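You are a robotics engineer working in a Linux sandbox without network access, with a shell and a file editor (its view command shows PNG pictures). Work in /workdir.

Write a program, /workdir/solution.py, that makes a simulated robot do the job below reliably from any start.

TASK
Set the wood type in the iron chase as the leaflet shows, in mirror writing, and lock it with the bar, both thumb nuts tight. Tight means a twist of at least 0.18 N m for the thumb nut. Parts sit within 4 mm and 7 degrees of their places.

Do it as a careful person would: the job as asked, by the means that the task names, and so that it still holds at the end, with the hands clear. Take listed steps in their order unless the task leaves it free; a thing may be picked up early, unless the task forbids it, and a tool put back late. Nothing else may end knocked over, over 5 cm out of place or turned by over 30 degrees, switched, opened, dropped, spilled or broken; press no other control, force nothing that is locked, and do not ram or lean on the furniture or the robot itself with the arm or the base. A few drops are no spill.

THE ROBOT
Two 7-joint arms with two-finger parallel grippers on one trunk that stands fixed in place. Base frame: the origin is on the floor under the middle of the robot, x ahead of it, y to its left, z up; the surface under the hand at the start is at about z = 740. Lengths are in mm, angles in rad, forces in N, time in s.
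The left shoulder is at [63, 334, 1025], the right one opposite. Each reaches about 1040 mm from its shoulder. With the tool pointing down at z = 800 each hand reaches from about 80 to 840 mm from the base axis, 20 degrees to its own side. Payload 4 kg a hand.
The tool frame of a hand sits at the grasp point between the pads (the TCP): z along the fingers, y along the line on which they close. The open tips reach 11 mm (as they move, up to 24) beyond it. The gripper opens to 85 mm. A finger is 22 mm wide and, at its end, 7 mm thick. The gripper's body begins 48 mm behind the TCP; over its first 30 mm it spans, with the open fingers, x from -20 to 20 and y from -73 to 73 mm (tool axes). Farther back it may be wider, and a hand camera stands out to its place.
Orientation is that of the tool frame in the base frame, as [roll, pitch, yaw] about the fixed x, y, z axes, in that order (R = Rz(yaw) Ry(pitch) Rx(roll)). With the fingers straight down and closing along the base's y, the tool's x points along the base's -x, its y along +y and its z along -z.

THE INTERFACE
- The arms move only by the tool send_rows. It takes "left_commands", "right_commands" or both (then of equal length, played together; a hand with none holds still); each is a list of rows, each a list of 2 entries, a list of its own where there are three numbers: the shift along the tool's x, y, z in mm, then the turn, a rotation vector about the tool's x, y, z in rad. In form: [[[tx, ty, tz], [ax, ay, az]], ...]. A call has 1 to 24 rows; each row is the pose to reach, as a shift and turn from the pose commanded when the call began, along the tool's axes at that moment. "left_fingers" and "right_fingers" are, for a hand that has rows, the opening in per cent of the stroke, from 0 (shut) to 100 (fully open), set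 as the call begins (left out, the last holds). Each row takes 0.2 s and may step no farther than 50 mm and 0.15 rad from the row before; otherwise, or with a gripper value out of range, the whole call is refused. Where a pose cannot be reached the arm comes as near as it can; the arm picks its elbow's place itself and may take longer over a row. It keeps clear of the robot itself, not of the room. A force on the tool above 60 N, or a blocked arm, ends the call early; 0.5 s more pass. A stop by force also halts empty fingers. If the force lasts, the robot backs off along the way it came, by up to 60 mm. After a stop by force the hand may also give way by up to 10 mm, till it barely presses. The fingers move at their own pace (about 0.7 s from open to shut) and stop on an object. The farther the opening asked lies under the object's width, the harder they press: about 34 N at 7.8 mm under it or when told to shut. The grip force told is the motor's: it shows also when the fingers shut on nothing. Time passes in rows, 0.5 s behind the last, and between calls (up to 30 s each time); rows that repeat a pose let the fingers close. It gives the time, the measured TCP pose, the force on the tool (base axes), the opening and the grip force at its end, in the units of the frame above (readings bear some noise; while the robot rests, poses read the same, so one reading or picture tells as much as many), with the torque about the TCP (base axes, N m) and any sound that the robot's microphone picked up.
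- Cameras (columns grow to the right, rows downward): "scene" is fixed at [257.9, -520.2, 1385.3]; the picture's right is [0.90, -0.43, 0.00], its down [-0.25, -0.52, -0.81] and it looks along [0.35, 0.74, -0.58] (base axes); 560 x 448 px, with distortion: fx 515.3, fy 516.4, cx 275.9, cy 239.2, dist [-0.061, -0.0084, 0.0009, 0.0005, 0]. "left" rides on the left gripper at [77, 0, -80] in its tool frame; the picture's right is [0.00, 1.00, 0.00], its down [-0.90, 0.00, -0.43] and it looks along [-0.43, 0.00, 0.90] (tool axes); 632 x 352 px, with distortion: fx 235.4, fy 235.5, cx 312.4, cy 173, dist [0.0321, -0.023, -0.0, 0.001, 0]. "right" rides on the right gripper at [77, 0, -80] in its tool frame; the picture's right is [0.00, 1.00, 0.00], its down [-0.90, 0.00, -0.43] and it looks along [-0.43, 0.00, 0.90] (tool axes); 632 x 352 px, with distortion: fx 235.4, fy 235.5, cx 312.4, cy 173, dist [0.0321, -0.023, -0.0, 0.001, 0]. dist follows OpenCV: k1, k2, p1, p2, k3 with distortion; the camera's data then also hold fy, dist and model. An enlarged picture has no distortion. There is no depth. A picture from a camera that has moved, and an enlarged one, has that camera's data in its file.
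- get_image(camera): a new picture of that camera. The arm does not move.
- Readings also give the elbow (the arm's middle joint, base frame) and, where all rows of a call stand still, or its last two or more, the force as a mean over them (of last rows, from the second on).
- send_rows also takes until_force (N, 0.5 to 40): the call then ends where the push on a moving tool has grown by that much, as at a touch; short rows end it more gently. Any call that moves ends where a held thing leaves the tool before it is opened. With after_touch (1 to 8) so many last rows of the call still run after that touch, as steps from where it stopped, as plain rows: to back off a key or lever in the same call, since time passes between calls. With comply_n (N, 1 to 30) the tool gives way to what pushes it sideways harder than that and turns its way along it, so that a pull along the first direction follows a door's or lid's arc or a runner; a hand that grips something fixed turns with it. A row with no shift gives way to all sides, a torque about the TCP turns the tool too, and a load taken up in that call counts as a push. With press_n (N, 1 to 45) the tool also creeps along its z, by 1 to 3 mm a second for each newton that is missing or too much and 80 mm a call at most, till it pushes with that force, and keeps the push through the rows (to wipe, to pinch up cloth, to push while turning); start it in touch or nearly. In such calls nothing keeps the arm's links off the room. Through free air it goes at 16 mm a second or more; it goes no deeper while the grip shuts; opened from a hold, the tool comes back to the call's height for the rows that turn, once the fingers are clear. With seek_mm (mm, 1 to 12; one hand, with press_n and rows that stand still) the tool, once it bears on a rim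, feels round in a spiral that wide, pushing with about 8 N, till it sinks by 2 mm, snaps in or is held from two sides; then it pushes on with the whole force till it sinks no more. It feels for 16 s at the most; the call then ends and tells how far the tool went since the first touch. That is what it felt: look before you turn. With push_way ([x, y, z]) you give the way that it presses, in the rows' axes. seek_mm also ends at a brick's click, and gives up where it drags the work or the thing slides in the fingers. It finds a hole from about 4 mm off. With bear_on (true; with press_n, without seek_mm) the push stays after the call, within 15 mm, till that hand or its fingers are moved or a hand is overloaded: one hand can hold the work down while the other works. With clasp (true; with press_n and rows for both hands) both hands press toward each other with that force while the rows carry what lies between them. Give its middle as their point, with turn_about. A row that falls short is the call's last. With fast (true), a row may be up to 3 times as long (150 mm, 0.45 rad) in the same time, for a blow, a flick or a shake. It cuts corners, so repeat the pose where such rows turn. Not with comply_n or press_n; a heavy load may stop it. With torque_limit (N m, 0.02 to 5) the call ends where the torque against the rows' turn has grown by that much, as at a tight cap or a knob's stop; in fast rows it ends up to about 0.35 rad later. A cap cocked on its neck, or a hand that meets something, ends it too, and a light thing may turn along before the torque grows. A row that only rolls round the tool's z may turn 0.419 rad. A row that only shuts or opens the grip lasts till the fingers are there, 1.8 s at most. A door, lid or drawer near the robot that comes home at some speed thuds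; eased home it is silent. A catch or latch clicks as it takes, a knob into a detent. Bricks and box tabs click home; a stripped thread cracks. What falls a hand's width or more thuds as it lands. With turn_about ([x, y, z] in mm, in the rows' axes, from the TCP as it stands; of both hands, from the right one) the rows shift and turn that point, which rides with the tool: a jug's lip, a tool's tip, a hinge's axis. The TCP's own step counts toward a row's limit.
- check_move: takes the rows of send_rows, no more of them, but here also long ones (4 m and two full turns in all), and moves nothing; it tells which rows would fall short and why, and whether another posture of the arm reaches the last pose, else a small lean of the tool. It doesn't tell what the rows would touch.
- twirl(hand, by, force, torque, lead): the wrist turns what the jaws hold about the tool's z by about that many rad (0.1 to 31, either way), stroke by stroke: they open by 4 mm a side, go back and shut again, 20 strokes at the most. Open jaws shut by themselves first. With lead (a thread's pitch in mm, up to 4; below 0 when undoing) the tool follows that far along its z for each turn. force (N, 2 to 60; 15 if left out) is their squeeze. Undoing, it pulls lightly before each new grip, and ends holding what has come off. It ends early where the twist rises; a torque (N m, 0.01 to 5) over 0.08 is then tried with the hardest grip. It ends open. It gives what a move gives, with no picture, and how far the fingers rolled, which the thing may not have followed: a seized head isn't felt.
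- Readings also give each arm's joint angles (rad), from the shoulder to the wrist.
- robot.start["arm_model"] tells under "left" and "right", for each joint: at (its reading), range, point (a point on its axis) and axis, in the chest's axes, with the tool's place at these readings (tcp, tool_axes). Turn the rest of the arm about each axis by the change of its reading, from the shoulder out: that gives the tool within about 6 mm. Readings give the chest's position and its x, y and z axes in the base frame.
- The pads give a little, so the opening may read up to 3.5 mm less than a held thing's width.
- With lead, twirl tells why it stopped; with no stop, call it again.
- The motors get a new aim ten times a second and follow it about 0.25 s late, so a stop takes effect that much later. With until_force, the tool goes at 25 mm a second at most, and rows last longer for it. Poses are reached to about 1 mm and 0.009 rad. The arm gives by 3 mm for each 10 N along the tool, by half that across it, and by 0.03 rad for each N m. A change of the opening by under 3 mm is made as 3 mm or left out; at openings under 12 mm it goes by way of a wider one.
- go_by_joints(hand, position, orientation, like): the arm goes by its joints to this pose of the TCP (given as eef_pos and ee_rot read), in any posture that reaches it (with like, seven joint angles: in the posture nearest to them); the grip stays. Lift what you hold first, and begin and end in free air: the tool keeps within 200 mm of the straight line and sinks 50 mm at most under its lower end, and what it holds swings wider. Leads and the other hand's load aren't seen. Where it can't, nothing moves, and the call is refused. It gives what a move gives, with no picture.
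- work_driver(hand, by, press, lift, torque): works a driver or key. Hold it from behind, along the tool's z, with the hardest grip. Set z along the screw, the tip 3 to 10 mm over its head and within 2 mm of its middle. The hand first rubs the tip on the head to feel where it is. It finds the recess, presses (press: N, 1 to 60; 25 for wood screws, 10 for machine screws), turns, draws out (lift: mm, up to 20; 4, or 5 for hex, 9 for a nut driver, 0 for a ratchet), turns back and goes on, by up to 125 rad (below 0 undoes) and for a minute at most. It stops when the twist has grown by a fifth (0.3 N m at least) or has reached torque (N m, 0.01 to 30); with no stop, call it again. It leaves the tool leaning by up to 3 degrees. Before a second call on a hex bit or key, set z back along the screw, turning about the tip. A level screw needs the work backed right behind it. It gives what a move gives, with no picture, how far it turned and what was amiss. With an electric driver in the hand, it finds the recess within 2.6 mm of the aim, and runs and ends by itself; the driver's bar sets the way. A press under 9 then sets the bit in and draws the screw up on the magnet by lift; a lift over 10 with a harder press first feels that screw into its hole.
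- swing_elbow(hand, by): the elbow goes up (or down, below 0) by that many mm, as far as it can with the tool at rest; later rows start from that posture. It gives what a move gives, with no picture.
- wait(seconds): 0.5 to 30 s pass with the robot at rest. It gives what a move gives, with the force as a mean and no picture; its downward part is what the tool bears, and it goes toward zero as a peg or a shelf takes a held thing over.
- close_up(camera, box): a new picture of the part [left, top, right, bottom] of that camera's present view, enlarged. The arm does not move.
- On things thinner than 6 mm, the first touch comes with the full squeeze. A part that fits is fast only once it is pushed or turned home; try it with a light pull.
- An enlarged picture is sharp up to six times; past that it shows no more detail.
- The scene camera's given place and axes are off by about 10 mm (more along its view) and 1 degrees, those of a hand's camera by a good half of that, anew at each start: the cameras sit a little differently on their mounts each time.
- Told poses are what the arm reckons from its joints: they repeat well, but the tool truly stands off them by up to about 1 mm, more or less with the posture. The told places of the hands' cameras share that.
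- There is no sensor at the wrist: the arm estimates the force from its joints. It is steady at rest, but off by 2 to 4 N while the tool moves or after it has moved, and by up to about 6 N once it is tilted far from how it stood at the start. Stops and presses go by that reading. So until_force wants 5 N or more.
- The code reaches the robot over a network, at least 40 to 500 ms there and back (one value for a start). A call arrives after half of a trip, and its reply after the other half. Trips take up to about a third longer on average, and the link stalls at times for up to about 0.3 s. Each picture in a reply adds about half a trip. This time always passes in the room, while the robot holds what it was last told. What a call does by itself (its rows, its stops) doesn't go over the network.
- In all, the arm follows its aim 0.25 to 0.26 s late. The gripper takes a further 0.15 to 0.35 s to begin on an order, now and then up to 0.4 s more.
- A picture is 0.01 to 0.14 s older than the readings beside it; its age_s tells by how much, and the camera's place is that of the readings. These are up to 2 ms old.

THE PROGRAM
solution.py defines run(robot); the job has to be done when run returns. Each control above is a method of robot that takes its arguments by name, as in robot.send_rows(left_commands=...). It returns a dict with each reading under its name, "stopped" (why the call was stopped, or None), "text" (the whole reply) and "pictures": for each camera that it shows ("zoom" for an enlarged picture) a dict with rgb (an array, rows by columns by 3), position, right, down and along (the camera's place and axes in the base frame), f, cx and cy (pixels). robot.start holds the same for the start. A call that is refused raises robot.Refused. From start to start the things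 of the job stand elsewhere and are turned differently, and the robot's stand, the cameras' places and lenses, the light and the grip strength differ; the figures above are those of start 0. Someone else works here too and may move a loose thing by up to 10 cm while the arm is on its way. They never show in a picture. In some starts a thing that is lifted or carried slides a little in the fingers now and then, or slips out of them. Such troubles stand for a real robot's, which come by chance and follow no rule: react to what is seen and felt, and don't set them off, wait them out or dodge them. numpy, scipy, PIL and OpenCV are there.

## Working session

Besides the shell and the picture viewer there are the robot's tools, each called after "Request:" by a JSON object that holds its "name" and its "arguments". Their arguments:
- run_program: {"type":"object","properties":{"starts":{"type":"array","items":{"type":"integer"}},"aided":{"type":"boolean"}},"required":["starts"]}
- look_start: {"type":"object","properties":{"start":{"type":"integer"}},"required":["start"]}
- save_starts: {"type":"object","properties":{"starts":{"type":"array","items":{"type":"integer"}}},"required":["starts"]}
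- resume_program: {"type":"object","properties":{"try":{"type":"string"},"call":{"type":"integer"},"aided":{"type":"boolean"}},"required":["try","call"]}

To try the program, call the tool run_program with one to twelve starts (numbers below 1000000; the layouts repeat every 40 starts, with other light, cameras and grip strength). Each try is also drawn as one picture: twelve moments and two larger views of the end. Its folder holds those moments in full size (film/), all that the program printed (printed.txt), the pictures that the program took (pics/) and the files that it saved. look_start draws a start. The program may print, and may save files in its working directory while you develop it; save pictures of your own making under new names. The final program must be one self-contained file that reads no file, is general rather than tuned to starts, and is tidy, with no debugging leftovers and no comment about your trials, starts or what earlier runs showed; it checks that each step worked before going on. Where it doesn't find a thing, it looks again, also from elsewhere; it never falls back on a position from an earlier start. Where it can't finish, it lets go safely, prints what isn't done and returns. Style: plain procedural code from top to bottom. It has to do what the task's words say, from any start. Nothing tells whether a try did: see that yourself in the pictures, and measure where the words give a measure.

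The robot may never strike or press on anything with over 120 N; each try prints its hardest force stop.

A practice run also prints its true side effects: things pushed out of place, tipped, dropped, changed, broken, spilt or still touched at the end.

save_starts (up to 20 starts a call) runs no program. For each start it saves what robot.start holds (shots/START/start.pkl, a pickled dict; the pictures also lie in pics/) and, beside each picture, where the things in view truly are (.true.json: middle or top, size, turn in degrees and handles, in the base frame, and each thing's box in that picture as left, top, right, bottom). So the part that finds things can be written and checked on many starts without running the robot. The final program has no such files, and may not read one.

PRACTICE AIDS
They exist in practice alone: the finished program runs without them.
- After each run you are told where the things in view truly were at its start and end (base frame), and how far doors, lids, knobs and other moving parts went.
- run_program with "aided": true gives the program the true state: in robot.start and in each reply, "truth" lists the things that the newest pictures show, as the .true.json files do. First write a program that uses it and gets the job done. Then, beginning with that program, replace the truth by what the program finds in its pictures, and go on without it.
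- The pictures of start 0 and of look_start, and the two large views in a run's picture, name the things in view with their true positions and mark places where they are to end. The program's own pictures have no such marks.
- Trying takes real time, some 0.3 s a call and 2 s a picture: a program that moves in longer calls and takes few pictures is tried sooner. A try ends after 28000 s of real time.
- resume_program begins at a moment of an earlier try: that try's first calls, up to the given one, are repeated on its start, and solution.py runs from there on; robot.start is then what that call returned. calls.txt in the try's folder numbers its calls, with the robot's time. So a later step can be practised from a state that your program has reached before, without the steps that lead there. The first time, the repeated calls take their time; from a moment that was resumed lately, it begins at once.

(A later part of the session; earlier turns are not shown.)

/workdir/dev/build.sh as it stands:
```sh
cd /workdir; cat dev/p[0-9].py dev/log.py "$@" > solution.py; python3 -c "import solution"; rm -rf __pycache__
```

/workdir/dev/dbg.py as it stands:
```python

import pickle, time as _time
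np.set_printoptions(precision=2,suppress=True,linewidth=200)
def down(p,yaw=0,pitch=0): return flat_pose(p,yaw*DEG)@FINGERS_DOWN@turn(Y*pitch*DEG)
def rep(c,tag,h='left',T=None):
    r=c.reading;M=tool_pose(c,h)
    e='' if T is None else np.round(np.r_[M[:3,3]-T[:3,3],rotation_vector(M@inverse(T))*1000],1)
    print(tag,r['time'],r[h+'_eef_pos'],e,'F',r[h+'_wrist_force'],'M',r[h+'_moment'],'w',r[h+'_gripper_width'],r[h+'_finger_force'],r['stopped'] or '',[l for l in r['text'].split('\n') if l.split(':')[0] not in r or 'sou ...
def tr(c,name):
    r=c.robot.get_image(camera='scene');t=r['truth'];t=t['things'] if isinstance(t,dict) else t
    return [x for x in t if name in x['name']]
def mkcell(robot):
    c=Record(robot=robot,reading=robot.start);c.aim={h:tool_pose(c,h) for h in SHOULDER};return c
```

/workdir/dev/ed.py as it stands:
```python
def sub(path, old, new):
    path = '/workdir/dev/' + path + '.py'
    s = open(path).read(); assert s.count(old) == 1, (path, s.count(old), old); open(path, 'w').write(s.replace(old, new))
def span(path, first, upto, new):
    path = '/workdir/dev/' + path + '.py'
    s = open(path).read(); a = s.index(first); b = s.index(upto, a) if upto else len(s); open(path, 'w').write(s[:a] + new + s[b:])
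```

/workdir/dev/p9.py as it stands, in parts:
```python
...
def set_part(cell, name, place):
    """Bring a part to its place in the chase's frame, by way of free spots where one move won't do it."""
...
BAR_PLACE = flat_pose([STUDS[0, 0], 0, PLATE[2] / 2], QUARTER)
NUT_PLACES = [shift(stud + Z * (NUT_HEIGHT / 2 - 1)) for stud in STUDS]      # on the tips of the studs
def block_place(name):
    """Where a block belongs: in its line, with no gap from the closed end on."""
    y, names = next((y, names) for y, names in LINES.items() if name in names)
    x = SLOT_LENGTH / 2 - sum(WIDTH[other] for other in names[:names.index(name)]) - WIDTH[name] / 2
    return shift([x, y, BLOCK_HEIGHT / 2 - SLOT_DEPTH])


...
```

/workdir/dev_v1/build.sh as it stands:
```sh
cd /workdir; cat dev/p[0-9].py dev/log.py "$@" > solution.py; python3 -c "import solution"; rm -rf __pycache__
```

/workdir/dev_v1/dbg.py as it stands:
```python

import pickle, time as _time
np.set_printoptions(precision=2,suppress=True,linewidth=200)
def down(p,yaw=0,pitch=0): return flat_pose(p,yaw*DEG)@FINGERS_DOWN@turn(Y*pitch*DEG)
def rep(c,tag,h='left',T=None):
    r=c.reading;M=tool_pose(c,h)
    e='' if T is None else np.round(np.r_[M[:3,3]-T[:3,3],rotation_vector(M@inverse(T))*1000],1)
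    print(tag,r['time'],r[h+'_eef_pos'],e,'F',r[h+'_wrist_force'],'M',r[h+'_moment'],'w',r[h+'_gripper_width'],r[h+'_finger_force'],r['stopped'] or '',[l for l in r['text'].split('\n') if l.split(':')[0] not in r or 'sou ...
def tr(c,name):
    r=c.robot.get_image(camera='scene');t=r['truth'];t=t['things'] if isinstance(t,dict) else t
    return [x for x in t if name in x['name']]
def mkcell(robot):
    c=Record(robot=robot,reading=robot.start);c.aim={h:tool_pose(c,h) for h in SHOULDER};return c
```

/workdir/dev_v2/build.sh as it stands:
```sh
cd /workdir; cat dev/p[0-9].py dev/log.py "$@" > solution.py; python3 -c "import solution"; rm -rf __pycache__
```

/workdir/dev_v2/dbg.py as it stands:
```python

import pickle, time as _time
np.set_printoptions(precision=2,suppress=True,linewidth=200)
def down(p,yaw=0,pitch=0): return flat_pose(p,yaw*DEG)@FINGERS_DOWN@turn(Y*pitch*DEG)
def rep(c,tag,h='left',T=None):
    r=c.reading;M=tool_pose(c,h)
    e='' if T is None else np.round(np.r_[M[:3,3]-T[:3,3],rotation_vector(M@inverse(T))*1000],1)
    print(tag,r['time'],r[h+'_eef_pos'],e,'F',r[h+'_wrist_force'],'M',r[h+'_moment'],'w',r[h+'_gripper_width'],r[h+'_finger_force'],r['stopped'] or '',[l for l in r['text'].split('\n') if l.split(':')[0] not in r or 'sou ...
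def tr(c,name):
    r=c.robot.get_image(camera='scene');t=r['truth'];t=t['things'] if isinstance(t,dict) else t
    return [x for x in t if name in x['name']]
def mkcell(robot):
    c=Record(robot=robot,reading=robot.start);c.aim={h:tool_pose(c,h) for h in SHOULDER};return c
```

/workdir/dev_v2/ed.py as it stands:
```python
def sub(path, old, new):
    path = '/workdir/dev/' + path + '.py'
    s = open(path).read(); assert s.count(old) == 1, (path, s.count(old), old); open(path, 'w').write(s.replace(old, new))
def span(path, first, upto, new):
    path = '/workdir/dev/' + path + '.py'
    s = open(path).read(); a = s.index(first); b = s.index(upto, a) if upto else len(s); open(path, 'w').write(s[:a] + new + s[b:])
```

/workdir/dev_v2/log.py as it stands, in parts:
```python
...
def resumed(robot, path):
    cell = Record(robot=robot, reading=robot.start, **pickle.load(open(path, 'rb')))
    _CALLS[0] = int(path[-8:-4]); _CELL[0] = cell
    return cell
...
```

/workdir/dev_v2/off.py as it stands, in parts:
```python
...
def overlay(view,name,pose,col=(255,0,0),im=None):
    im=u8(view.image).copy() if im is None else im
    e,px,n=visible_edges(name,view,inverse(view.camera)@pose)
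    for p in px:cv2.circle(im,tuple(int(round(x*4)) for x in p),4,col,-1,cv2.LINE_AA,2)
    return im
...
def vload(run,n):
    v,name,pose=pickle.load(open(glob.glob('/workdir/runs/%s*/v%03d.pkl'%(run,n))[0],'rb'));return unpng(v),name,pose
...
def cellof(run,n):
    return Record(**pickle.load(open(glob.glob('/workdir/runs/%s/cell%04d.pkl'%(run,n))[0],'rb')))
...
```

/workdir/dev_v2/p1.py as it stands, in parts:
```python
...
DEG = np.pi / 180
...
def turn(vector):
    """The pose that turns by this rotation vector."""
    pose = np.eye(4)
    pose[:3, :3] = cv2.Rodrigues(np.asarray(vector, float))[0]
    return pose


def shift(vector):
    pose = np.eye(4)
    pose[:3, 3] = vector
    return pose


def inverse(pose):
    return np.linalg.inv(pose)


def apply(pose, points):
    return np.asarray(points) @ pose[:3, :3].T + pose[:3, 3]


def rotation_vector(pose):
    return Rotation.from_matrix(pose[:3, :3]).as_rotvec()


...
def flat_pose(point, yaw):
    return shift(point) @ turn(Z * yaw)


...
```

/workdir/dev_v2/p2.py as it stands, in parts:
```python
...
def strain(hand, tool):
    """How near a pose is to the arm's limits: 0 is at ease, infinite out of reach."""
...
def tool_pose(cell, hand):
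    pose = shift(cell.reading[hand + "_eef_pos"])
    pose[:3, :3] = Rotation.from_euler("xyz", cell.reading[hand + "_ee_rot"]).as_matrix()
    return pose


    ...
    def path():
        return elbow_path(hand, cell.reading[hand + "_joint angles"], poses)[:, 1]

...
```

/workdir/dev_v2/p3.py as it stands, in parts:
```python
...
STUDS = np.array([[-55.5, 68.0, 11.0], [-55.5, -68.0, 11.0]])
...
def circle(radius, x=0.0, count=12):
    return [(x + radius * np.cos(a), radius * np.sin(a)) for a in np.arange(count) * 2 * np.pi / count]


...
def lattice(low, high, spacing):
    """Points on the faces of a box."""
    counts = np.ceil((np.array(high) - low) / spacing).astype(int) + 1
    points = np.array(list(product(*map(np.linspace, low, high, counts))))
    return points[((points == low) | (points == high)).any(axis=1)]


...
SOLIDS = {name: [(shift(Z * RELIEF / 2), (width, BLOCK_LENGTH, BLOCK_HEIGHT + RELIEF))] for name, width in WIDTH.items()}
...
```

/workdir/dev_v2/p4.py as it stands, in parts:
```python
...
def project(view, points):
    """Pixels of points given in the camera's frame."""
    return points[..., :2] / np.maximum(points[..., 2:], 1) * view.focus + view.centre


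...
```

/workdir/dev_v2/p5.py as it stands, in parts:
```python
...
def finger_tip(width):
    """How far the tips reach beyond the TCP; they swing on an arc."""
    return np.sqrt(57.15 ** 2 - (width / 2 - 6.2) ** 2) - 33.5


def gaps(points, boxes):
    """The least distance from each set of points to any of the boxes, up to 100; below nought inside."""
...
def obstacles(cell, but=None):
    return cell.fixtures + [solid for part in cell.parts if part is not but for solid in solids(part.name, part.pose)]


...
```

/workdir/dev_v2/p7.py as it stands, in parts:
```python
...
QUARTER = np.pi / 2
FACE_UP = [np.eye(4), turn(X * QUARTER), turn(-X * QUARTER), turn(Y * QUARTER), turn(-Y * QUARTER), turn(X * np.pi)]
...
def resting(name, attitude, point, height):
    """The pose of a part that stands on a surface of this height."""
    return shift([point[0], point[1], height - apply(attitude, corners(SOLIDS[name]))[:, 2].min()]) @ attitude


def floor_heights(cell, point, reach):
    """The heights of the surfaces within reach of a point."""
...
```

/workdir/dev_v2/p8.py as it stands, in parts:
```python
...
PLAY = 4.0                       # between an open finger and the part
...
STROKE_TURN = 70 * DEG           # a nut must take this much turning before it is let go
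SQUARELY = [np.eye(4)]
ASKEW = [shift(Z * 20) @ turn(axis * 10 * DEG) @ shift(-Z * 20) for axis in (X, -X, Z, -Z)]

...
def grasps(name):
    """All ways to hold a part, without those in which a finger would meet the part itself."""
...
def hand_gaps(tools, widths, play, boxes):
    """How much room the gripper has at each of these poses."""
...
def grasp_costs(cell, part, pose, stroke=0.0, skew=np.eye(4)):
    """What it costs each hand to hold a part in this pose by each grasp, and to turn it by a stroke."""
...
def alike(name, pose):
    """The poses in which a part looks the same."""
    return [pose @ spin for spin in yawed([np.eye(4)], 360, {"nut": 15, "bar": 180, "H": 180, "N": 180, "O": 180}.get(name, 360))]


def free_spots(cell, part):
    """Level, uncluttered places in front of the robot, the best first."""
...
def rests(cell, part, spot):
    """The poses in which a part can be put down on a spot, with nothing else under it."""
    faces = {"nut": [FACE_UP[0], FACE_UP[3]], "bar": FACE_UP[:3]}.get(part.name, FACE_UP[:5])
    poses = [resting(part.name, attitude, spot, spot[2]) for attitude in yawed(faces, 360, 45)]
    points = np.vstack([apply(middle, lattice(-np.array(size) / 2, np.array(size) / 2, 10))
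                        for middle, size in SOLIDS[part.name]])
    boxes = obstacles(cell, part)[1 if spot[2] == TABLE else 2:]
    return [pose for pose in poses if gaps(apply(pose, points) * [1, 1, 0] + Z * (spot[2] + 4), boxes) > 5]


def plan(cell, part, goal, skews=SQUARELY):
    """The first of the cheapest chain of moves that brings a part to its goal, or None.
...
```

View /workdir/runs/030_start42/film.png

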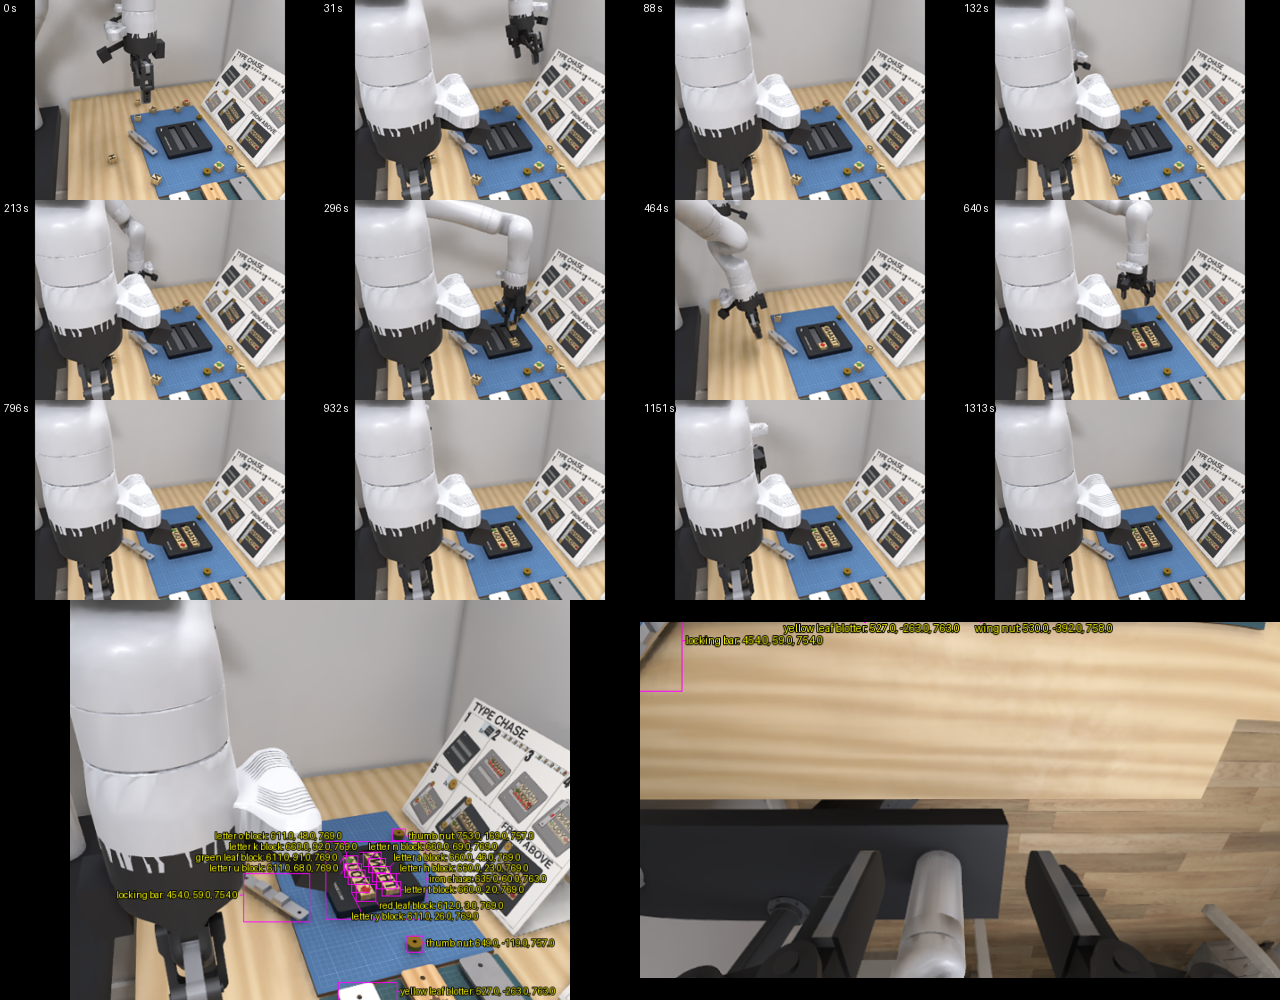

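```bash
cd /workdir && export OMP_NUM_THREADS=1 && cat > /tmp/t.py <<'EOF'
exec(open('/workdir/dev/off.py').read())
cell=cellof('030_start42',376)
bar=[p for p in cell.parts if p.name=='bar'][0]
bar.pose=flat_pose([454.5,58.5,757],32*DEG)@turn(X*np.pi)
w=grasps('bar')
print(len(w.widths),{x:int((w.widths==x).sum()) for x in set(w.widths)})
def show(c):
    return {x:(int(np.isfinite(c[:,w.widths==x]).sum()),round(float(c[:,w.widths==x].min()),1)) for x in set(w.widths)}
c=grasp_costs(cell,bar,bar.pose);print('leave',show(c))
goal=cell.chase@BAR_PLACE
for g in alike('bar',goal):print('end',show(grasp_costs(cell,bar,g)))
sp=free_spots(cell,bar);print(sp)
for s in sp:
    st=rests(cell,bar,s);print(len(st))
    for p in st:
        h=grasp_costs(cell,bar,p)
        print(p[:3,0].round(1),p[:3,2].round(1),show(h),'common',np.isfinite(h+c).sum())
    break
EOF
python3 /tmp/t.py
```

```text
810 {np.float64(73.0): 104, np.float64(42.0): 500, np.float64(12.0): 30, np.float64(5.0): 176}
leave {np.float64(73.0): (115, 4.0), np.float64(42.0): (0, inf), np.float64(12.0): (0, inf), np.float64(5.0): (0, inf)}
end {np.float64(73.0): (0, inf), np.float64(42.0): (350, 1.7), np.float64(12.0): (0, inf), np.float64(5.0): (0, inf)}
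end {np.float64(73.0): (0, inf), np.float64(42.0): (350, 1.7), np.float64(12.0): (0, inf), np.float64(5.0): (0, inf)}
[array([425.,  75., 740.]), array([425.,   0., 740.]), array([425., 150., 740.])]
6
[0. 1. 0.] [0. 0. 1.] {np.float64(73.0): (0, inf), np.float64(42.0): (554, 1.3), np.float64(12.0): (60, 0.7), np.float64(5.0): (0, inf)} common 0
[-0. -1.  0.] [0. 0. 1.] {np.float64(73.0): (0, inf), np.float64(42.0): (554, 1.3), np.float64(12.0): (60, 0.7), np.float64(5.0): (0, inf)} common 0
[0. 1. 0.] [ 1. -0.  0.] {np.float64(73.0): (30, 4.1), np.float64(42.0): (133, 1.7), np.float64(12.0): (0, inf), np.float64(5.0): (88, 3.6)} common 0
[-0. -1.  0.] [-1.  0.  0.] {np.float64(73.0): (32, 4.1), np.float64(42.0): (112, 1.7), np.float64(12.0): (0, inf), np.float64(5.0): (88, 3.6)} common 0
[0. 1. 0.] [-1.  0.  0.] {np.float64(73.0): (32, 4.1), np.float64(42.0): (112, 1.7), np.float64(12.0): (0, inf), np.float64(5.0): (88, 3.6)} common 0
[-0. -1.  0.] [ 1. -0.  0.] {np.float64(73.0): (30, 4.1), np.float64(42.0): (133, 1.7), np.float64(12.0): (0, inf), np.float64(5.0): (88, 3.6)} common 0
```

```bash
cd /workdir && export OMP_NUM_THREADS=1 && cat > /tmp/t.py <<'EOF'
exec(open('/workdir/dev/off.py').read())
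cell=cellof('030_start42',376)
bar=[p for p in cell.parts if p.name=='bar'][0]
w=grasps('bar')
idx=np.flatnonzero(w.widths==73)
ang=np.array([np.degrees(np.arctan2(t[1,2],t[2,2])) for t in w.tools])
def room(pose):
    boxes=obstacles(cell,bar)
    tools=pose@w.tools[idx]
    return hand_gaps(tools,w.widths[idx],PLAY,boxes), np.degrees(np.arccos(np.clip(-tools[:,2,2],-1,1))),[[round(strain(h,t),1) for h in ('left','right')] for t in tools]
A=room(flat_pose([454.5,58.5,757],32*DEG)@turn(X*np.pi))
B=room(resting('bar',turn(Z*QUARTER)@FACE_UP[1],[425,75],740))
C=room(resting('bar',turn(Z*QUARTER)@FACE_UP[2],[425,75],740))
for k,i in enumerate(idx):
    if k%2==0: print(round(ang[i]),(w.tools[i]@shift(Z*finger_tip(73)))[:3,3].round(1),'| up %.1f %d %s'%(A[0][k],A[1][k],A[2][k]),'| s1 %.1f %d %s'%(B[0][k],B[1][k],B[2][k]),'| s2 %.1f %d %s'%(C[0][k],C[1][k],C[2][k]))
EOF
python3 /tmp/t.py | sed 's/np.float64//g'
```

```text
90 [  0.    0.  -15.8] | up -67.2 90 [inf, inf] | s1 -97.0 180 [inf, inf] | s2 12.0 0 [(0.2), 0]
90 [  0.    3.  -17.8] | up -65.2 90 [inf, inf] | s1 -100.0 180 [inf, inf] | s2 9.0 0 [(0.2), 0]
90 [  0.    3.  -15.8] | up -67.2 90 [inf, inf] | s1 -100.0 180 [inf, inf] | s2 9.0 0 [(0.2), 0]
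80 [  0.    1.6 -15.6] | up -48.9 80 [inf, inf] | s1 -99.7 169 [inf, inf] | s2 8.5 10 [(0.5), 0]
80 [  0.    4.5 -15.1] | up -49.4 80 [inf, inf] | s1 -97.3 169 [inf, inf] | s2 5.6 10 [(0.5), 0]
70 [  0.    5.9 -14.2] | up -29.3 70 [inf, (0.3)] | s1 -99.5 160 [inf, inf] | s2 2.3 19 [(0.7), (0.2)]
60 [  0.    7.1 -13. ] | up -7.6 60 [inf, 0] | s1 -98.7 150 [inf, inf] | s2 -0.6 29 [(0.8), (0.2)]
50 [  0.    8.1 -11.7] | up 11.3 50 [inf, 0] | s1 -97.4 140 [inf, inf] | s2 -3.2 40 [(0.8), (0.8)]
40 [  0.    8.8 -10.2] | up 11.2 40 [inf, 0] | s1 -97.6 130 [inf, inf] | s2 -5.2 50 [(0.8), inf]
30 [ 0.  -7.8 -2.2] | up 4.8 30 [inf, 0] | s1 -98.9 120 [inf, inf] | s2 6.1 59 [inf, inf]
30 [ 0.   9.3 -8.7] | up 11.2 30 [inf, 0] | s1 -99.0 120 [inf, inf] | s2 -7.0 59 [inf, inf]
20 [ 0.  -8.5 -3.7] | up 7.9 20 [inf, 0] | s1 -96.7 110 [inf, inf] | s2 -8.5 70 [inf, inf]
20 [  0.  -10.3  -3. ] | up 7.2 20 [inf, 0] | s1 -94.9 110 [inf, inf] | s2 -7.6 70 [inf, inf]
20 [ 0.  11.4 -7.7] | up 11.9 20 [inf, 0] | s1 -96.9 110 [inf, inf] | s2 -15.0 70 [inf, inf]
20 [ 0.   9.5 -7. ] | up 11.2 20 [inf, 0] | s1 -95.0 110 [inf, inf] | s2 -13.1 70 [inf, inf]
10 [ 0.  -8.9 -5.2] | up 11.3 10 [0, 0] | s1 -98.3 100 [inf, inf] | s2 -14.0 80 [inf, inf]
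10 [  0.  -10.8  -4.8] | up 10.9 10 [0, 0] | s1 -96.3 100 [inf, inf] | s2 -12.0 80 [inf, inf]
10 [ 0.  11.4 -5.7] | up 11.8 10 [(0.1), 0] | s1 -97.9 100 [inf, inf] | s2 -34.2 80 [inf, inf]
10 [ 0.   9.4 -5.4] | up 11.4 10 [(0.1), 0] | s1 -99.8 100 [inf, inf] | s2 -32.2 80 [inf, inf]
10 [ 0.  -8.3 -2.2] | up 8.3 10 [0, 0] | s1 -98.8 100 [inf, inf] | s2 -14.5 80 [inf, inf]
10 [  0.  -10.3  -1.9] | up 8.0 10 [0, 0] | s1 -96.9 100 [inf, inf] | s2 -12.5 80 [inf, inf]
0 [ 0.   9.  -6.8] | up 14.8 0 [(0.6), 0] | s1 -79.0 90 [inf, inf] | s2 -50.0 90 [inf, inf]
0 [ 0.  -9.  -6.8] | up 14.8 0 [(0.6), 0] | s1 -97.0 90 [inf, inf] | s2 -32.0 90 [inf, inf]
0 [ 0.  11.  -3.8] | up 11.8 0 [(0.7), 0] | s1 -77.0 90 [inf, inf] | s2 -52.0 90 [inf, inf]
0 [ 0.   9.  -3.8] | up 11.8 0 [(0.6), 0] | s1 -79.0 90 [inf, inf] | s2 -50.0 90 [inf, inf]
0 [ 0.  -9.  -3.8] | up 11.8 0 [(0.6), 0] | s1 -97.0 90 [inf, inf] | s2 -32.0 90 [inf, inf]
0 [  0.  -11.   -3.8] | up 11.8 0 [(0.6), 0] | s1 -99.0 90 [inf, inf] | s2 -30.0 90 [inf, inf]
-10 [ 0.  10.8 -4.8] | up 10.9 10 [(0.9), 0] | s1 -58.6 80 [inf, inf] | s2 -94.7 100 [inf, inf]
-10 [ 0.   8.9 -5.2] | up 11.3 10 [(0.9), 0] | s1 -60.6 80 [inf, inf] | s2 -92.7 100 [inf, inf]
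-10 [ 0.  10.3 -1.9] | up 8.0 10 [(0.9), 0] | s1 -59.2 80 [inf, inf] | s2 -94.2 100 [inf, inf]
-10 [ 0.   8.3 -2.2] | up 8.3 10 [(0.9), 0] | s1 -61.1 80 [inf, inf] | s2 -92.2 100 [inf, inf]
-10 [ 0.  -9.4 -5.4] | up 11.4 10 [(0.9), 0] | s1 -78.9 80 [inf, inf] | s2 -90.1 100 [inf, inf]
-10 [  0.  -11.4  -5.7] | up 11.8 10 [(0.9), 0] | s1 -80.8 80 [inf, inf] | s2 -88.2 100 [inf, inf]
-20 [ 0.  10.3 -3. ] | up 7.2 19 [(1.0), 0] | s1 -38.1 70 [inf, inf] | s2 -95.0 110 [inf, inf]
-20 [ 0.   8.5 -3.7] | up 7.9 19 [(1.0), 0] | s1 -40.0 70 [inf, inf] | s2 -93.1 110 [inf, inf]
-20 [ 0.  -9.5 -7. ] | up 11.2 19 [(1.0), 0] | s1 -57.9 70 [inf, inf] | s2 -91.5 110 [inf, inf]
-20 [  0.  -11.4  -7.7] | up 11.9 19 [(1.0), 0] | s1 -59.8 70 [inf, inf] | s2 -93.3 110 [inf, inf]
-30 [ 0.   7.8 -2.3] | up 4.8 29 [inf, 0] | s1 -17.8 60 [inf, inf] | s2 -99.1 119 [inf, inf]
-30 [ 0.  -9.3 -8.7] | up 11.2 29 [inf, 0] | s1 -34.9 60 [inf, inf] | s2 -97.6 119 [inf, inf]
-40 [  0.   -8.8 -10.2] | up 11.2 40 [inf, 0] | s1 -10.5 50 [inf, inf] | s2 -95.9 130 [inf, inf]
-50 [  0.   -8.1 -11.7] | up 11.3 49 [inf, 0] | s1 -3.2 40 [inf, inf] | s2 -95.9 140 [inf, inf]
-60 [  0.   -7.1 -13. ] | up 11.5 59 [inf, (0.2)] | s1 -0.6 29 [inf, (0.2)] | s2 -98.5 150 [inf, inf]
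-70 [  0.   -5.9 -14.2] | up 4.0 69 [inf, (0.3)] | s1 2.3 20 [inf, 0] | s2 -96.3 160 [inf, inf]
-80 [  0.   -1.6 -15.6] | up -4.2 80 [inf, (0.6)] | s1 8.5 10 [(0.4), 0] | s2 -99.6 169 [inf, inf]
-80 [  0.   -4.5 -15.1] | up -3.7 80 [inf, (0.6)] | s1 5.6 10 [(0.4), 0] | s2 -99.0 169 [inf, inf]
-90 [  0.   -0.  -15.8] | up -20.2 89 [inf, (1.1)] | s1 12.0 0 [(0.1), 0] | s2 -97.0 180 [inf, inf]
-90 [  0.   -3.  -15.8] | up -20.2 89 [inf, (1.1)] | s1 9.0 0 [(0.1), 0] | s2 -100.0 180 [inf, inf]
-90 [  0.   -3.  -17.8] | up -18.2 89 [inf, (1.1)] | s1 9.0 0 [(0.1), 0] | s2 -100.0 180 [inf, inf]
-100 [  0.    1.9 -17.6] | up -76.9 100 [inf, inf] | s1 12.0 10 [(0.5), 0] | s2 -98.6 169 [inf, inf]
-100 [  0.   -1.  -18.1] | up -76.4 100 [inf, inf] | s1 9.0 10 [(0.5), 0] | s2 -99.8 169 [inf, inf]
100 [  0.   -1.9 -17.6] | up -86.6 100 [inf, inf] | s1 -98.5 169 [inf, inf] | s2 12.0 10 [0, 0]
100 [  0.    1.  -18.1] | up -86.1 100 [inf, inf] | s1 -99.8 169 [inf, inf] | s2 9.0 10 [0, 0]
```

```bash
cd /workdir && export OMP_NUM_THREADS=1 && python3 - <<'EOF'
import sys; sys.path.insert(0,'/workdir/dev')
from ed import *
sub('p8','''    faces = {"nut": [FACE_UP[0], FACE_UP[3]], "bar": FACE_UP[:3]}.get(part.name, FACE_UP[:5])
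''','''    rolls = [turn(X * roll * DEG) for roll in (0, 90, -90, BAR_LEAN, -BAR_LEAN, 180)]
    faces = {"nut": [FACE_UP[0], FACE_UP[3]], "bar": rolls}.get(part.name, FACE_UP[:5])
''')
sub('p8','''SQUARELY = [np.eye(4)]
''','''BAR_LEAN = 112.5                 # degrees of roll at which the bar rests on its edge and its handle
SQUARELY = [np.eye(4)]
''')
EOF
cat > dev/mc.py <<'EOF'
exec(open('/workdir/dev/off.py').read())
import copy
def lay(cell,name,att,xy):
    pts=np.vstack([apply(m,lattice(-np.array(s)/2,np.array(s)/2,6)) for m,s in SOLIDS[name]])
    boxes=obstacles(cell)
    for h in np.arange(740,790,0.5):
        p=resting(name,att,xy,h)
        if gaps(apply(p,pts),boxes)>-0.1:return p,h
    return None,None
def trial(cell,name,pose,place):
    cell=copy.deepcopy(cell);cell.tried=[]
    part=Record(name=name,pose=pose,in_place=False);cell.parts.append(part);out=[]
    for k in range(7):
        goal=cell.chase@place
        job=plan(cell,part,goal) or plan(cell,part,goal,ASKEW)
        if job is None:return False,out
        out.append('%s%d>%d/%d'%(job.hand[0],np.degrees(np.arccos(-(job.source@job.grasp)[2,2])),np.degrees(np.arccos(-(job.target@job.grasp)[2,2])),np.degrees(np.arccos(np.clip(job.target[2,2],-1,1)))))
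        if job.final:return True,out
        cell.tried.append(job.target);part.pose=job.target
    return False,out
if __name__=='__main__':
    run,call,name,n,seed=sys.argv[1],int(sys.argv[2]),sys.argv[3],int(sys.argv[4]),int(sys.argv[5])
    rolls=[float(x) for x in sys.argv[6].split(',')]
    cell=cellof(run,call);rng=np.random.default_rng(seed)
    victim=[p for p in cell.parts if p.name==name and not p.in_place][-1];cell.parts=[p for p in cell.parts if p is not victim]
    place={'bar':BAR_PLACE,'nut':NUT_PLACES[0]}[name] if name in('bar','nut') else block_place(name)
    k=0
    while k<n:
        roll=rng.choice(rolls);yaw=rng.uniform(0,360);xy=np.array([rng.uniform(370,830),cell.board[1,3]+rng.uniform(-210,320)])
        pose,h=lay(cell,name,turn(Z*yaw*DEG)@turn((X if name=='bar' or rng.random()<.5 else Y)*roll*DEG),xy)
        if pose is None or h not in floor_heights(cell,np.r_[xy,0],0) and abs(h-cell.chase[2,3])>.6:continue
        k+=1;t=time.time();ok,out=trial(cell,name,pose,place)
        print('OK ' if ok else 'BAD',roll,round(yaw),pose[:3,3].round(),out,'%.0fs'%(time.time()-t),flush=True)
EOF
(timeout 550 python3 dev/mc.py 030_start42 376 bar 16 1 180 > /tmp/a.txt &  timeout 550 python3 dev/mc.py 030_start42 376 bar 24 2 90,-90,112.5,-112.5 > /tmp/b.txt; wait); cat /tmp/a.txt /tmp/b.txt
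```

```text
OK  180.0 298 [558. 140. 784.] ['l29>37/112', 'l12>10/90', 'l49>40/0'] 3s
OK  180.0 10 [717. 134. 784.] ['l30>37/112', 'l12>10/90', 'l49>40/0'] 3s
OK  180.0 119 [733.  10. 784.] ['l30>37/112', 'l12>10/90', 'l49>40/0'] 3s
OK  180.0 163 [432.  63. 757.] ['l29>37/112', 'l12>10/90', 'l49>40/0'] 3s
OK  180.0 73 [491. 247. 766.] ['l29>37/112', 'l12>10/90', 'l49>40/0'] 3s
OK  180.0 101 [593. 369. 757.] ['l29>37/112', 'l12>10/90', 'l49>40/0'] 3s
OK  180.0 346 [703. 136. 784.] ['l30>37/112', 'l12>10/90', 'l49>40/0'] 3s
OK  180.0 100 [444. 363. 757.] ['l29>37/112', 'l12>10/90', 'l49>40/0'] 3s
OK  180.0 186 [423. 179. 757.] ['l30>37/112', 'l12>10/90', 'l49>40/0'] 3s
OK  180.0 280 [652. 335. 757.] ['l20>47/112', 'l12>10/90', 'l49>40/0'] 3s
OK  180.0 22 [665. 301. 757.] ['l29>37/112', 'l12>10/90', 'l49>40/0'] 3s
OK  180.0 213 [490. 294. 757.] ['l30>37/112', 'l12>10/90', 'l49>40/0'] 3s
OK  180.0 183 [605. 248. 766.] ['l30>37/112', 'l12>10/90', 'l49>40/0'] 3s
OK  180.0 283 [458. 274. 757.] ['l30>37/112', 'l12>10/90', 'l49>40/0'] 3s
OK  180.0 69 [408. 302. 757.] ['l29>37/112', 'l12>10/90', 'l49>40/0'] 3s
OK  180.0 310 [773.  99. 766.] ['l29>37/112', 'l12>10/90', 'l49>40/0'] 3s
OK  -90.0 216 [705. -51. 761.] ['l10>10/90', 'l49>40/0'] 2s
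OK  -112.5 99 [672. 147. 779.] ['l12>10/90', 'l49>40/0'] 2s
OK  90.0 54 [569. 204. 761.] ['l0>0/90', 'l49>40/0'] 2s
OK  112.5 333 [587. 217. 761.] ['l12>10/90', 'l49>40/0'] 2s
OK  112.5 38 [463. 318. 752.] ['l12>10/90', 'l49>40/0'] 2s
OK  -90.0 186 [643. 306. 752.] ['l10>10/90', 'l49>40/0'] 2s
OK  90.0 301 [547. 365. 752.] ['l0>0/90', 'l49>40/0'] 2s
OK  90.0 162 [595. 178. 761.] ['l0>0/90', 'l49>40/0'] 2s
OK  112.5 337 [715. 153. 779.] ['l12>10/90', 'l49>40/0'] 2s
OK  112.5 222 [603. 360. 752.] ['l2>20/90', 'l49>40/0'] 2s
OK  90.0 107 [375. 288. 752.] ['l50>40/0'] 1s
OK  90.0 40 [396. 369. 752.] ['l49>40/0'] 1s
OK  -90.0 115 [393.  55. 752.] ['l49>40/0'] 1s
OK  -112.5 76 [573.   9. 779.] ['l12>10/90', 'l49>40/0'] 2s
OK  90.0 221 [501. 331. 752.] ['l0>0/90', 'l49>40/0'] 2s
OK  -112.5 277 [399. -53. 752.] ['l12>10/90', 'l49>40/0'] 2s
OK  -90.0 286 [394. 367. 752.] ['l0>0/90', 'l49>40/0'] 2s
OK  -112.5 31 [487. 178. 761.] ['l12>10/90', 'l49>40/0'] 2s
OK  112.5 139 [575. 275. 761.] ['l12>10/90', 'l49>40/0'] 2s
OK  -112.5 351 [648. 362. 752.] ['l2>20/90', 'l49>40/0'] 2s
OK  -112.5 318 [627. 227. 761.] ['l12>10/90', 'l49>40/0'] 2s
OK  90.0 74 [489.  96. 761.] ['l0>0/90', 'l49>40/0'] 2s
OK  112.5 42 [815. 349. 752.] ['l36>30/90', 'l49>40/0'] 2s
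OK  -90.0 31 [586. 161. 779.] ['l0>0/90', 'l49>40/0'] 2s
```

```bash
cd /workdir && cat > dev/x_bar.py <<'EOF'


def run(robot):
    cell = resumed(robot, '/workdir/runs/030_start42/cell0376.pkl')
    _CALLS[0] = 405
    cell.aim['left'] = tool_pose(cell, 'left')
    cell.parts = [p for p in cell.parts if p.name != 'bar']
    try:
        set_part(cell, 'bar', BAR_PLACE)
    except Unfinished as e:
        print(e)
EOF
sh dev/build.sh dev/x_bar.py; sed -n '400,408p' runs/030_start42/calls.txt | cut -c1-100
```

```text
400 681.4 s send_rows
401 681.6 s close_up
402 683.6 s send_rows
403 683.8 s close_up
404 686.5 s send_rows
405 686.7 s close_up
406 692.7 s send_rows
407 692.9 s close_up
408 694.6 s send_rows
```

Request:
{"name": "resume_program", "arguments": {"try": "030_start42", "call": 405}}

```text
start 42: the program ran to its end; ended at 1648 s after 548 calls; force stops 0; side effects: none; picture: runs/031_start42/film.png
truly, at the start (base frame, mm): iron chase middle [635.0, 60.0, 763.0], turned -90.0 degrees; letter t block middle [528.0, 374.0, 752.0], turned -100.0 degrees; letter h block middle [365.0, 29.0, 752.0], turned 99.0 degrees; letter a block middle [577.0, 276.0, 761.0], turned 127.0 degrees; letter n block middle [484.0, -104.0, 761.0], turned -139.0 degrees; letter k block middle [684.0, 254.0, 761.0], turned -79.0 degrees; red leaf block middle [748.0, 305.0, 752.0], turned -159.0 degrees; letter y block middle [760.0, -138.0, 761.0], turned 61.0 degrees; letter o block middle [772.0, -48.0, 761.0], turned 19.0 degrees; letter u block middle [498.0, 230.0, 761.0], turned -105.0 degrees; green leaf block middle [694.0, -112.0, 761.0], turned 112.0 degrees; locking bar middle [482.0, 81.0, 763.0], turned -158.0 degrees; thumb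 nut middle [753.0, 169.0, 757.0], turned -102.0 degrees; thumb nut middle [649.0, -119.0, 757.0], turned -175.0 degrees; yellow leaf blotter middle [527.0, -263.0, 763.0], turned -90.0 degrees; blue project board middle [625.0, 60.0, 744.0], turned -90.0 degrees
truly, at the end (base frame, mm): iron chase middle [636.0, 58.0, 763.0], turned -90.0 degrees; letter t block middle [660.0, 0.0, 769.0], turned -90.0 degrees; letter h block middle [659.0, 21.0, 769.0], turned 90.0 degrees; letter a block middle [659.0, 44.0, 769.0], turned -90.0 degrees; letter n block middle [659.0, 67.0, 769.0], turned -90.0 degrees; letter k block middle [659.0, 93.0, 771.0], turned -90.0 degrees; red leaf block middle [612.0, 2.0, 769.0], turned -90.0 degrees; letter y block middle [612.0, 25.0, 769.0], turned -90.0 degrees; letter o block middle [611.0, 46.0, 769.0], turned -90.0 degrees; letter u block middle [612.0, 67.0, 769.0], turned -90.0 degrees; green leaf block middle [612.0, 93.0, 769.0], turned -90.0 degrees; locking bar middle [575.0, 76.0, 781.0], turned 158.0 degrees; thumb nut middle [753.0, 168.0, 757.0], turned -102.0 degrees; thumb nut middle [649.0, -120.0, 757.0], turned -175.0 degrees; felt pad middle [723.0, -263.0, 764.0], turned -90.0 degrees; press lid middle [625.0, -263.0, 767.0], turned -90.0 degrees
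a part cannot be found: bar
```

```bash
cd /workdir && cut -c1-190 runs/031_start42/log.txt | head -90
```

```text
687 == set_part bar call 405  
718 surveying 425  
729 inspect_bar 0.51  
729 note ('bar', array([454.7,  58.4, 756.6]), 180, 0.51) True  
729 plan bar bar [454.72  58.43 756.63] ('left', False, 33.9, 73.0, 38)  
741 pick bar left [-0.03  0.64  0.31] m0.58 #0
757 grip bar [ 1.53 -0.12  0.51] [-0.47  3.16  0.42] m0.69 #1
770 inspect_bar 0.43  
770 note ('bar', array([424.6,  74.8, 752.8]), 113, 0.43) True  
770 plan bar bar [424.59  74.81 752.77] ('left', False, 20.8, 42.0, 10)  
778 pick bar left [ 0.67  0.32 -0.12] m0.34 #2
798 grip bar [-1.48 -0.24 -0.58] [-0.23  0.25 -0.03] m0.47 #3
818 inspect_bar 0.47  
818 note ('bar', array([425.1,  75.5, 753. ]), 90, 0.47) True  
818 plan bar bar [425.11  75.48 752.98] ('left', True, 10.4, 42.0, 50)  
829 pick bar left [ 1.05  0.22 -0.44] m0.51 #4
843 elbow swing_elbow [384.2, 364.9, 1291.0] -0.27  
845 elbow swing_elbow [382.0, 337.2, 1295.9] -0.10  
848 grip bar [-1.48  0.1   0.06] [-0.26 -1.39  0.15] m0.64 #5
848 chase [ 0.67 -0.36  0.  ] -0.24 m0.69 #6
852 lower [-0.43  0.67 12.03] [-2.0, 2.3, 0.5] stopped in row 13 (left hand): the force on the tool changed by as much as was asked; the commanded pose now lies on the row's line, as far alo
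856 lower [ 0.46 -0.73 12.13] [-0.6, 2.1, -1.2] stopped in row 6 (left hand): the force on the tool changed by as much as was asked; the commanded pose now lies on the row's line, as far alo
860 lower [-0.52  0.77 12.33] [-2.1, 3.3, -0.6] stopped in row 6 (left hand): the force on the tool changed by as much as was asked; the commanded pose now lies on the row's line, as far alo
864 lower [ 0.37 -0.32 12.03] [-2.7, 3.8, -1.0] stopped in row 6 (left hand): the force on the tool changed by as much as was asked; the commanded pose now lies on the row's line, as far alo
868 lower [-0.13 -0.34 12.03] [-1.6, 3.2, -1.3] stopped in row 7 (left hand): the force on the tool changed by as much as was asked; the commanded pose now lies on the row's line, as far alo
880 grip bar [-0.23 -0.14 -0.44] [-0.01 -2.18  0.08] m0.70 #7
895 inspect_bar 0.47  
895 note ('bar', array([427.1,  74.3, 752.6]), 90, 0.47) True  
895 plan bar bar [427.09  74.31 752.61] ('left', True, 11.3, 42.0, 50)  
905 pick bar left [ 0.4  -0.45 -0.41] m0.54 #8
920 elbow swing_elbow [384.0, 364.2, 1290.9] -0.27  
922 elbow swing_elbow [381.9, 334.0, 1296.0] -0.08  
925 grip bar [7.04 0.12 5.51] [-0.17  9.88  0.13] m0.82 #9
925 chase [-0.72  0.13  0.  ] 0.24 m0.68 #10
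929 lower [ 0.68  1.36 21.06] [-1.5, 2.8, 0.0] stopped in row 7 (left hand): the force on the tool changed by as much as was asked; the commanded pose now lies on the row's line, as far alon
933 lower [ 0.68  2.26 10.36] [-1.9, 3.9, 0.2] stopped in row 7 (left hand): the force on the tool changed by as much as was asked; the commanded pose now lies on the row's line, as far alon
936 lower [ 0.28  2.06 14.26] [-1.5, 4.9, -2.0] stopped in row 5 (left hand): the force on the tool changed by as much as was asked; the commanded pose now lies on the row's line, as far alo
940 lower [-0.12  1.06 14.56] [-1.7, 3.2, -1.6] stopped in row 6 (left hand): the force on the tool changed by as much as was asked; the commanded pose now lies on the row's line, as far alo
944 lower [ 1.38  1.05 14.26] [-1.9, 4.0, -1.4] stopped in row 6 (left hand): the force on the tool changed by as much as was asked; the commanded pose now lies on the row's line, as far alo
956 grip bar [ 9.6  -0.11 -3.24] [-0.08 15.51  0.3 ] m0.63 #11
973 inspect_bar 0.42  
973 note ('bar', array([453.9,  71.7, 752.8]), 114, 0.42) True  
973 plan bar bar [453.94  71.7  752.81] ('left', False, 22.4, 5.0, 0)  
987 pick bar left [ 0.57 -0.4   0.04] m0.55 #12
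998 grip bar [-0.74  0.05  0.28] [ 0.12 -1.06  0.04] m0.70 #13
1020 inspect_bar 0.45  
1020 note ('bar', array([426. ,  75.9, 751.6]), 90, 0.45) True  
1020 plan bar bar [425.97  75.87 751.61] ('left', True, 12.1, 42.0, 40)  
1033 pick bar left [-0.24  0.33  0.12] m0.42 #14
1056 grip bar [0.06 0.2  0.05] [-0.24 -5.03  0.11] m0.51 #15
1056 chase [ 1.41 -0.43  0.  ] -0.14 m0.59 #16
1060 lower [ 0.95  1.02 23.69] [-1.7, 0.5, -0.9] stopped in row 7 (left hand): the force on the tool changed by as much as was asked; the commanded pose now lies on the row's line, as far al
1065 lower [ 1.74  5.52 11.09] [-1.3, 1.5, 0.1] stopped in row 10 (left hand): the force on the tool changed by as much as was asked; the commanded pose now lies on the row's line, as far al
1069 lower [ 1.05  1.42 14.49] [-0.5, 2.7, 0.2] stopped in row 6 (left hand): the force on the tool changed by as much as was asked; the commanded pose now lies on the row's line, as far alo
1073 lower [ 0.55 -0.08 13.89] [-0.9, 2.9, 0.0] stopped in row 6 (left hand): the force on the tool changed by as much as was asked; the commanded pose now lies on the row's line, as far alo
1076 lower [-0.45  0.21 13.79] [-1.4, 3.3, 0.7] stopped in row 6 (left hand): the force on the tool changed by as much as was asked; the commanded pose now lies on the row's line, as far alo
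1091 EVENT refused go_by_joints it found no way there; nothing moved  
1093 grip bar [-11.06   0.08   1.13] [  0.25 -25.37  -0.73] m0.44 #17
1110 EVENT send_rows stopped in row 3 (left hand): the arm was blocked (upper arm on something outside); the commanded pose is now the measured one []  
1110 elbow send_rows [373.0, 465.0, 1272.0] -1.46  
1112 elbow swing_elbow [239.1, 320.8, 1404.9] -0.50  
1118 inspect_bar 0.21  
1150 surveying 659  
1161 inspect_bar 0.41  
1161 note ('bar', array([458.8,  74.5, 752.7]), 113, 0.41) True  
1161 plan bar bar [458.79  74.49 752.66] ('left', False, 24.7, 73.0, 0)  
1170 pick bar left [ 0.7  -0.23 -0.23] m0.49 #18
1182 grip bar [-1.89  0.23  0.27] [-0.2   0.87 -0.07] m0.55 #19
1196 inspect_bar 0.45  
1196 note ('bar', array([426.6,  74.4, 752.9]), 90, 0.45) True  
1196 plan bar bar [426.63  74.38 752.9 ] ('left', True, 11.2, 42.0, 50)  
1206 pick bar left [ 1.17  0.07 -0.48] m0.52 #20
1221 elbow swing_elbow [390.2, 394.0, 1278.2] -0.26  
1224 grip bar [-1.74  0.16  0.56] [-0.27 -1.74  0.05] m0.67 #21
1224 chase [-0.21  0.48  0.  ] 0.03 m0.61 #22
1225 elbow swing_elbow [414.2, 396.1, 1241.9] -0.21  
1228 lower [ 0.71  0.23 22.29] [-1.9, 2.1, -3.2] stopped in row 5 (left hand): the force on the tool changed by as much as was asked; the commanded pose now lies on the row's line, as far al
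1233 lower [ 1.9   5.03 12.19] [-3.0, 2.6, -2.4] stopped in row 9 (left hand): the force on the tool changed by as much as was asked; the commanded pose now lies on the row's line, as far al
1237 lower [ 2.51  4.53 13.89] [-3.0, 5.4, 0.2] stopped in row 7 (left hand): the force on the tool changed by as much as was asked; the commanded pose now lies on the row's line, as far alo
1241 lower [ 2.01  2.84 14.29] [-1.8, 4.5, 0.3] stopped in row 7 (left hand): the force on the tool changed by as much as was asked; the commanded pose now lies on the row's line, as far alo
1245 lower [ 1.11  0.63 15.39] [-0.2, 3.8, 0.7] stopped in row 6 (left hand): the force on the tool changed by as much as was asked; the commanded pose now lies on the row's line, as far alo
1258 grip bar [-1.57 -0.07 11.29] [-0.57 20.65  0.67] m0.47 #23
1273 inspect_bar 0.31  
1300 surveying 749  
1310 inspect_bar 0.36  
1310 note ('bar', array([455.4,  68.2, 756.4]), 90, 0.36) True  
1310 plan bar bar [455.39  68.17 756.36] ('left', False, 20.3, 42.0, 0)  
1318 pick bar left [1.2  1.12 0.15] m0.28 #24
1346 surveying 778  
1357 inspect_bar 0.38  
```

```bash
cd /workdir && export OMP_NUM_THREADS=1 && cat > /tmp/t.py <<'EOF'
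exec(open('/workdir/dev/off.py').read())
ims=[]
for a,b in ((5,6),(15,16)):
    v,n,p=vload('031_start42',a);v2,n2,p2=vload('031_start42',b)
    im=overlay(v,n,p);im=overlay(v,n2,p2,(0,255,0),im)
    for s in apply(p2,STUDS):
        cv2.circle(im,tuple(np.int32(project(v,apply(inverse(v.camera),s)))),3,(0,255,255),1)
    ims.append(im);print(im.shape,v.camera[:3,3],v.camera[:3,2],(inverse(p2)@p)[:3,3],rotation_vector(inverse(p2@BAR_PLACE)@p)/DEG)
Image.fromarray(np.vstack(ims)).save('/tmp/o.png')
EOF
python3 /tmp/t.py; grep -h " plan .*True" runs/02[678]_start*/log.txt runs/030_*/log.txt | sed 's/.*plan \([a-zA-Z]*\).*, \([0-9]*\))/\1 \2/' | awk '{k=($1=="bar"||$1=="nut")?$1:"block"; c[k" "int(($2+5)/10)*10]++} END{for(k in c)print k,c[k]}' | sort
```

```text
(351, 632, 3) [634.21 142.77 936.94] [ 0.01 -0.42 -0.91] [-56.31  -0.06  27.8 ] [   0.04    2.21 -179.76]
(351, 632, 3) [638.99 243.13 837.77] [-0.01 -0.91 -0.42] [-56.97   0.62  27.15] [-5.05 -0.22  0.11]
bar 0 27
bar 10 8
block 0 254
block 10 44
block 20 22
block 30 4
block 40 3
block 50 7
nut 0 40
nut 10 14
nut 20 4
nut 30 2
nut 40 3
```

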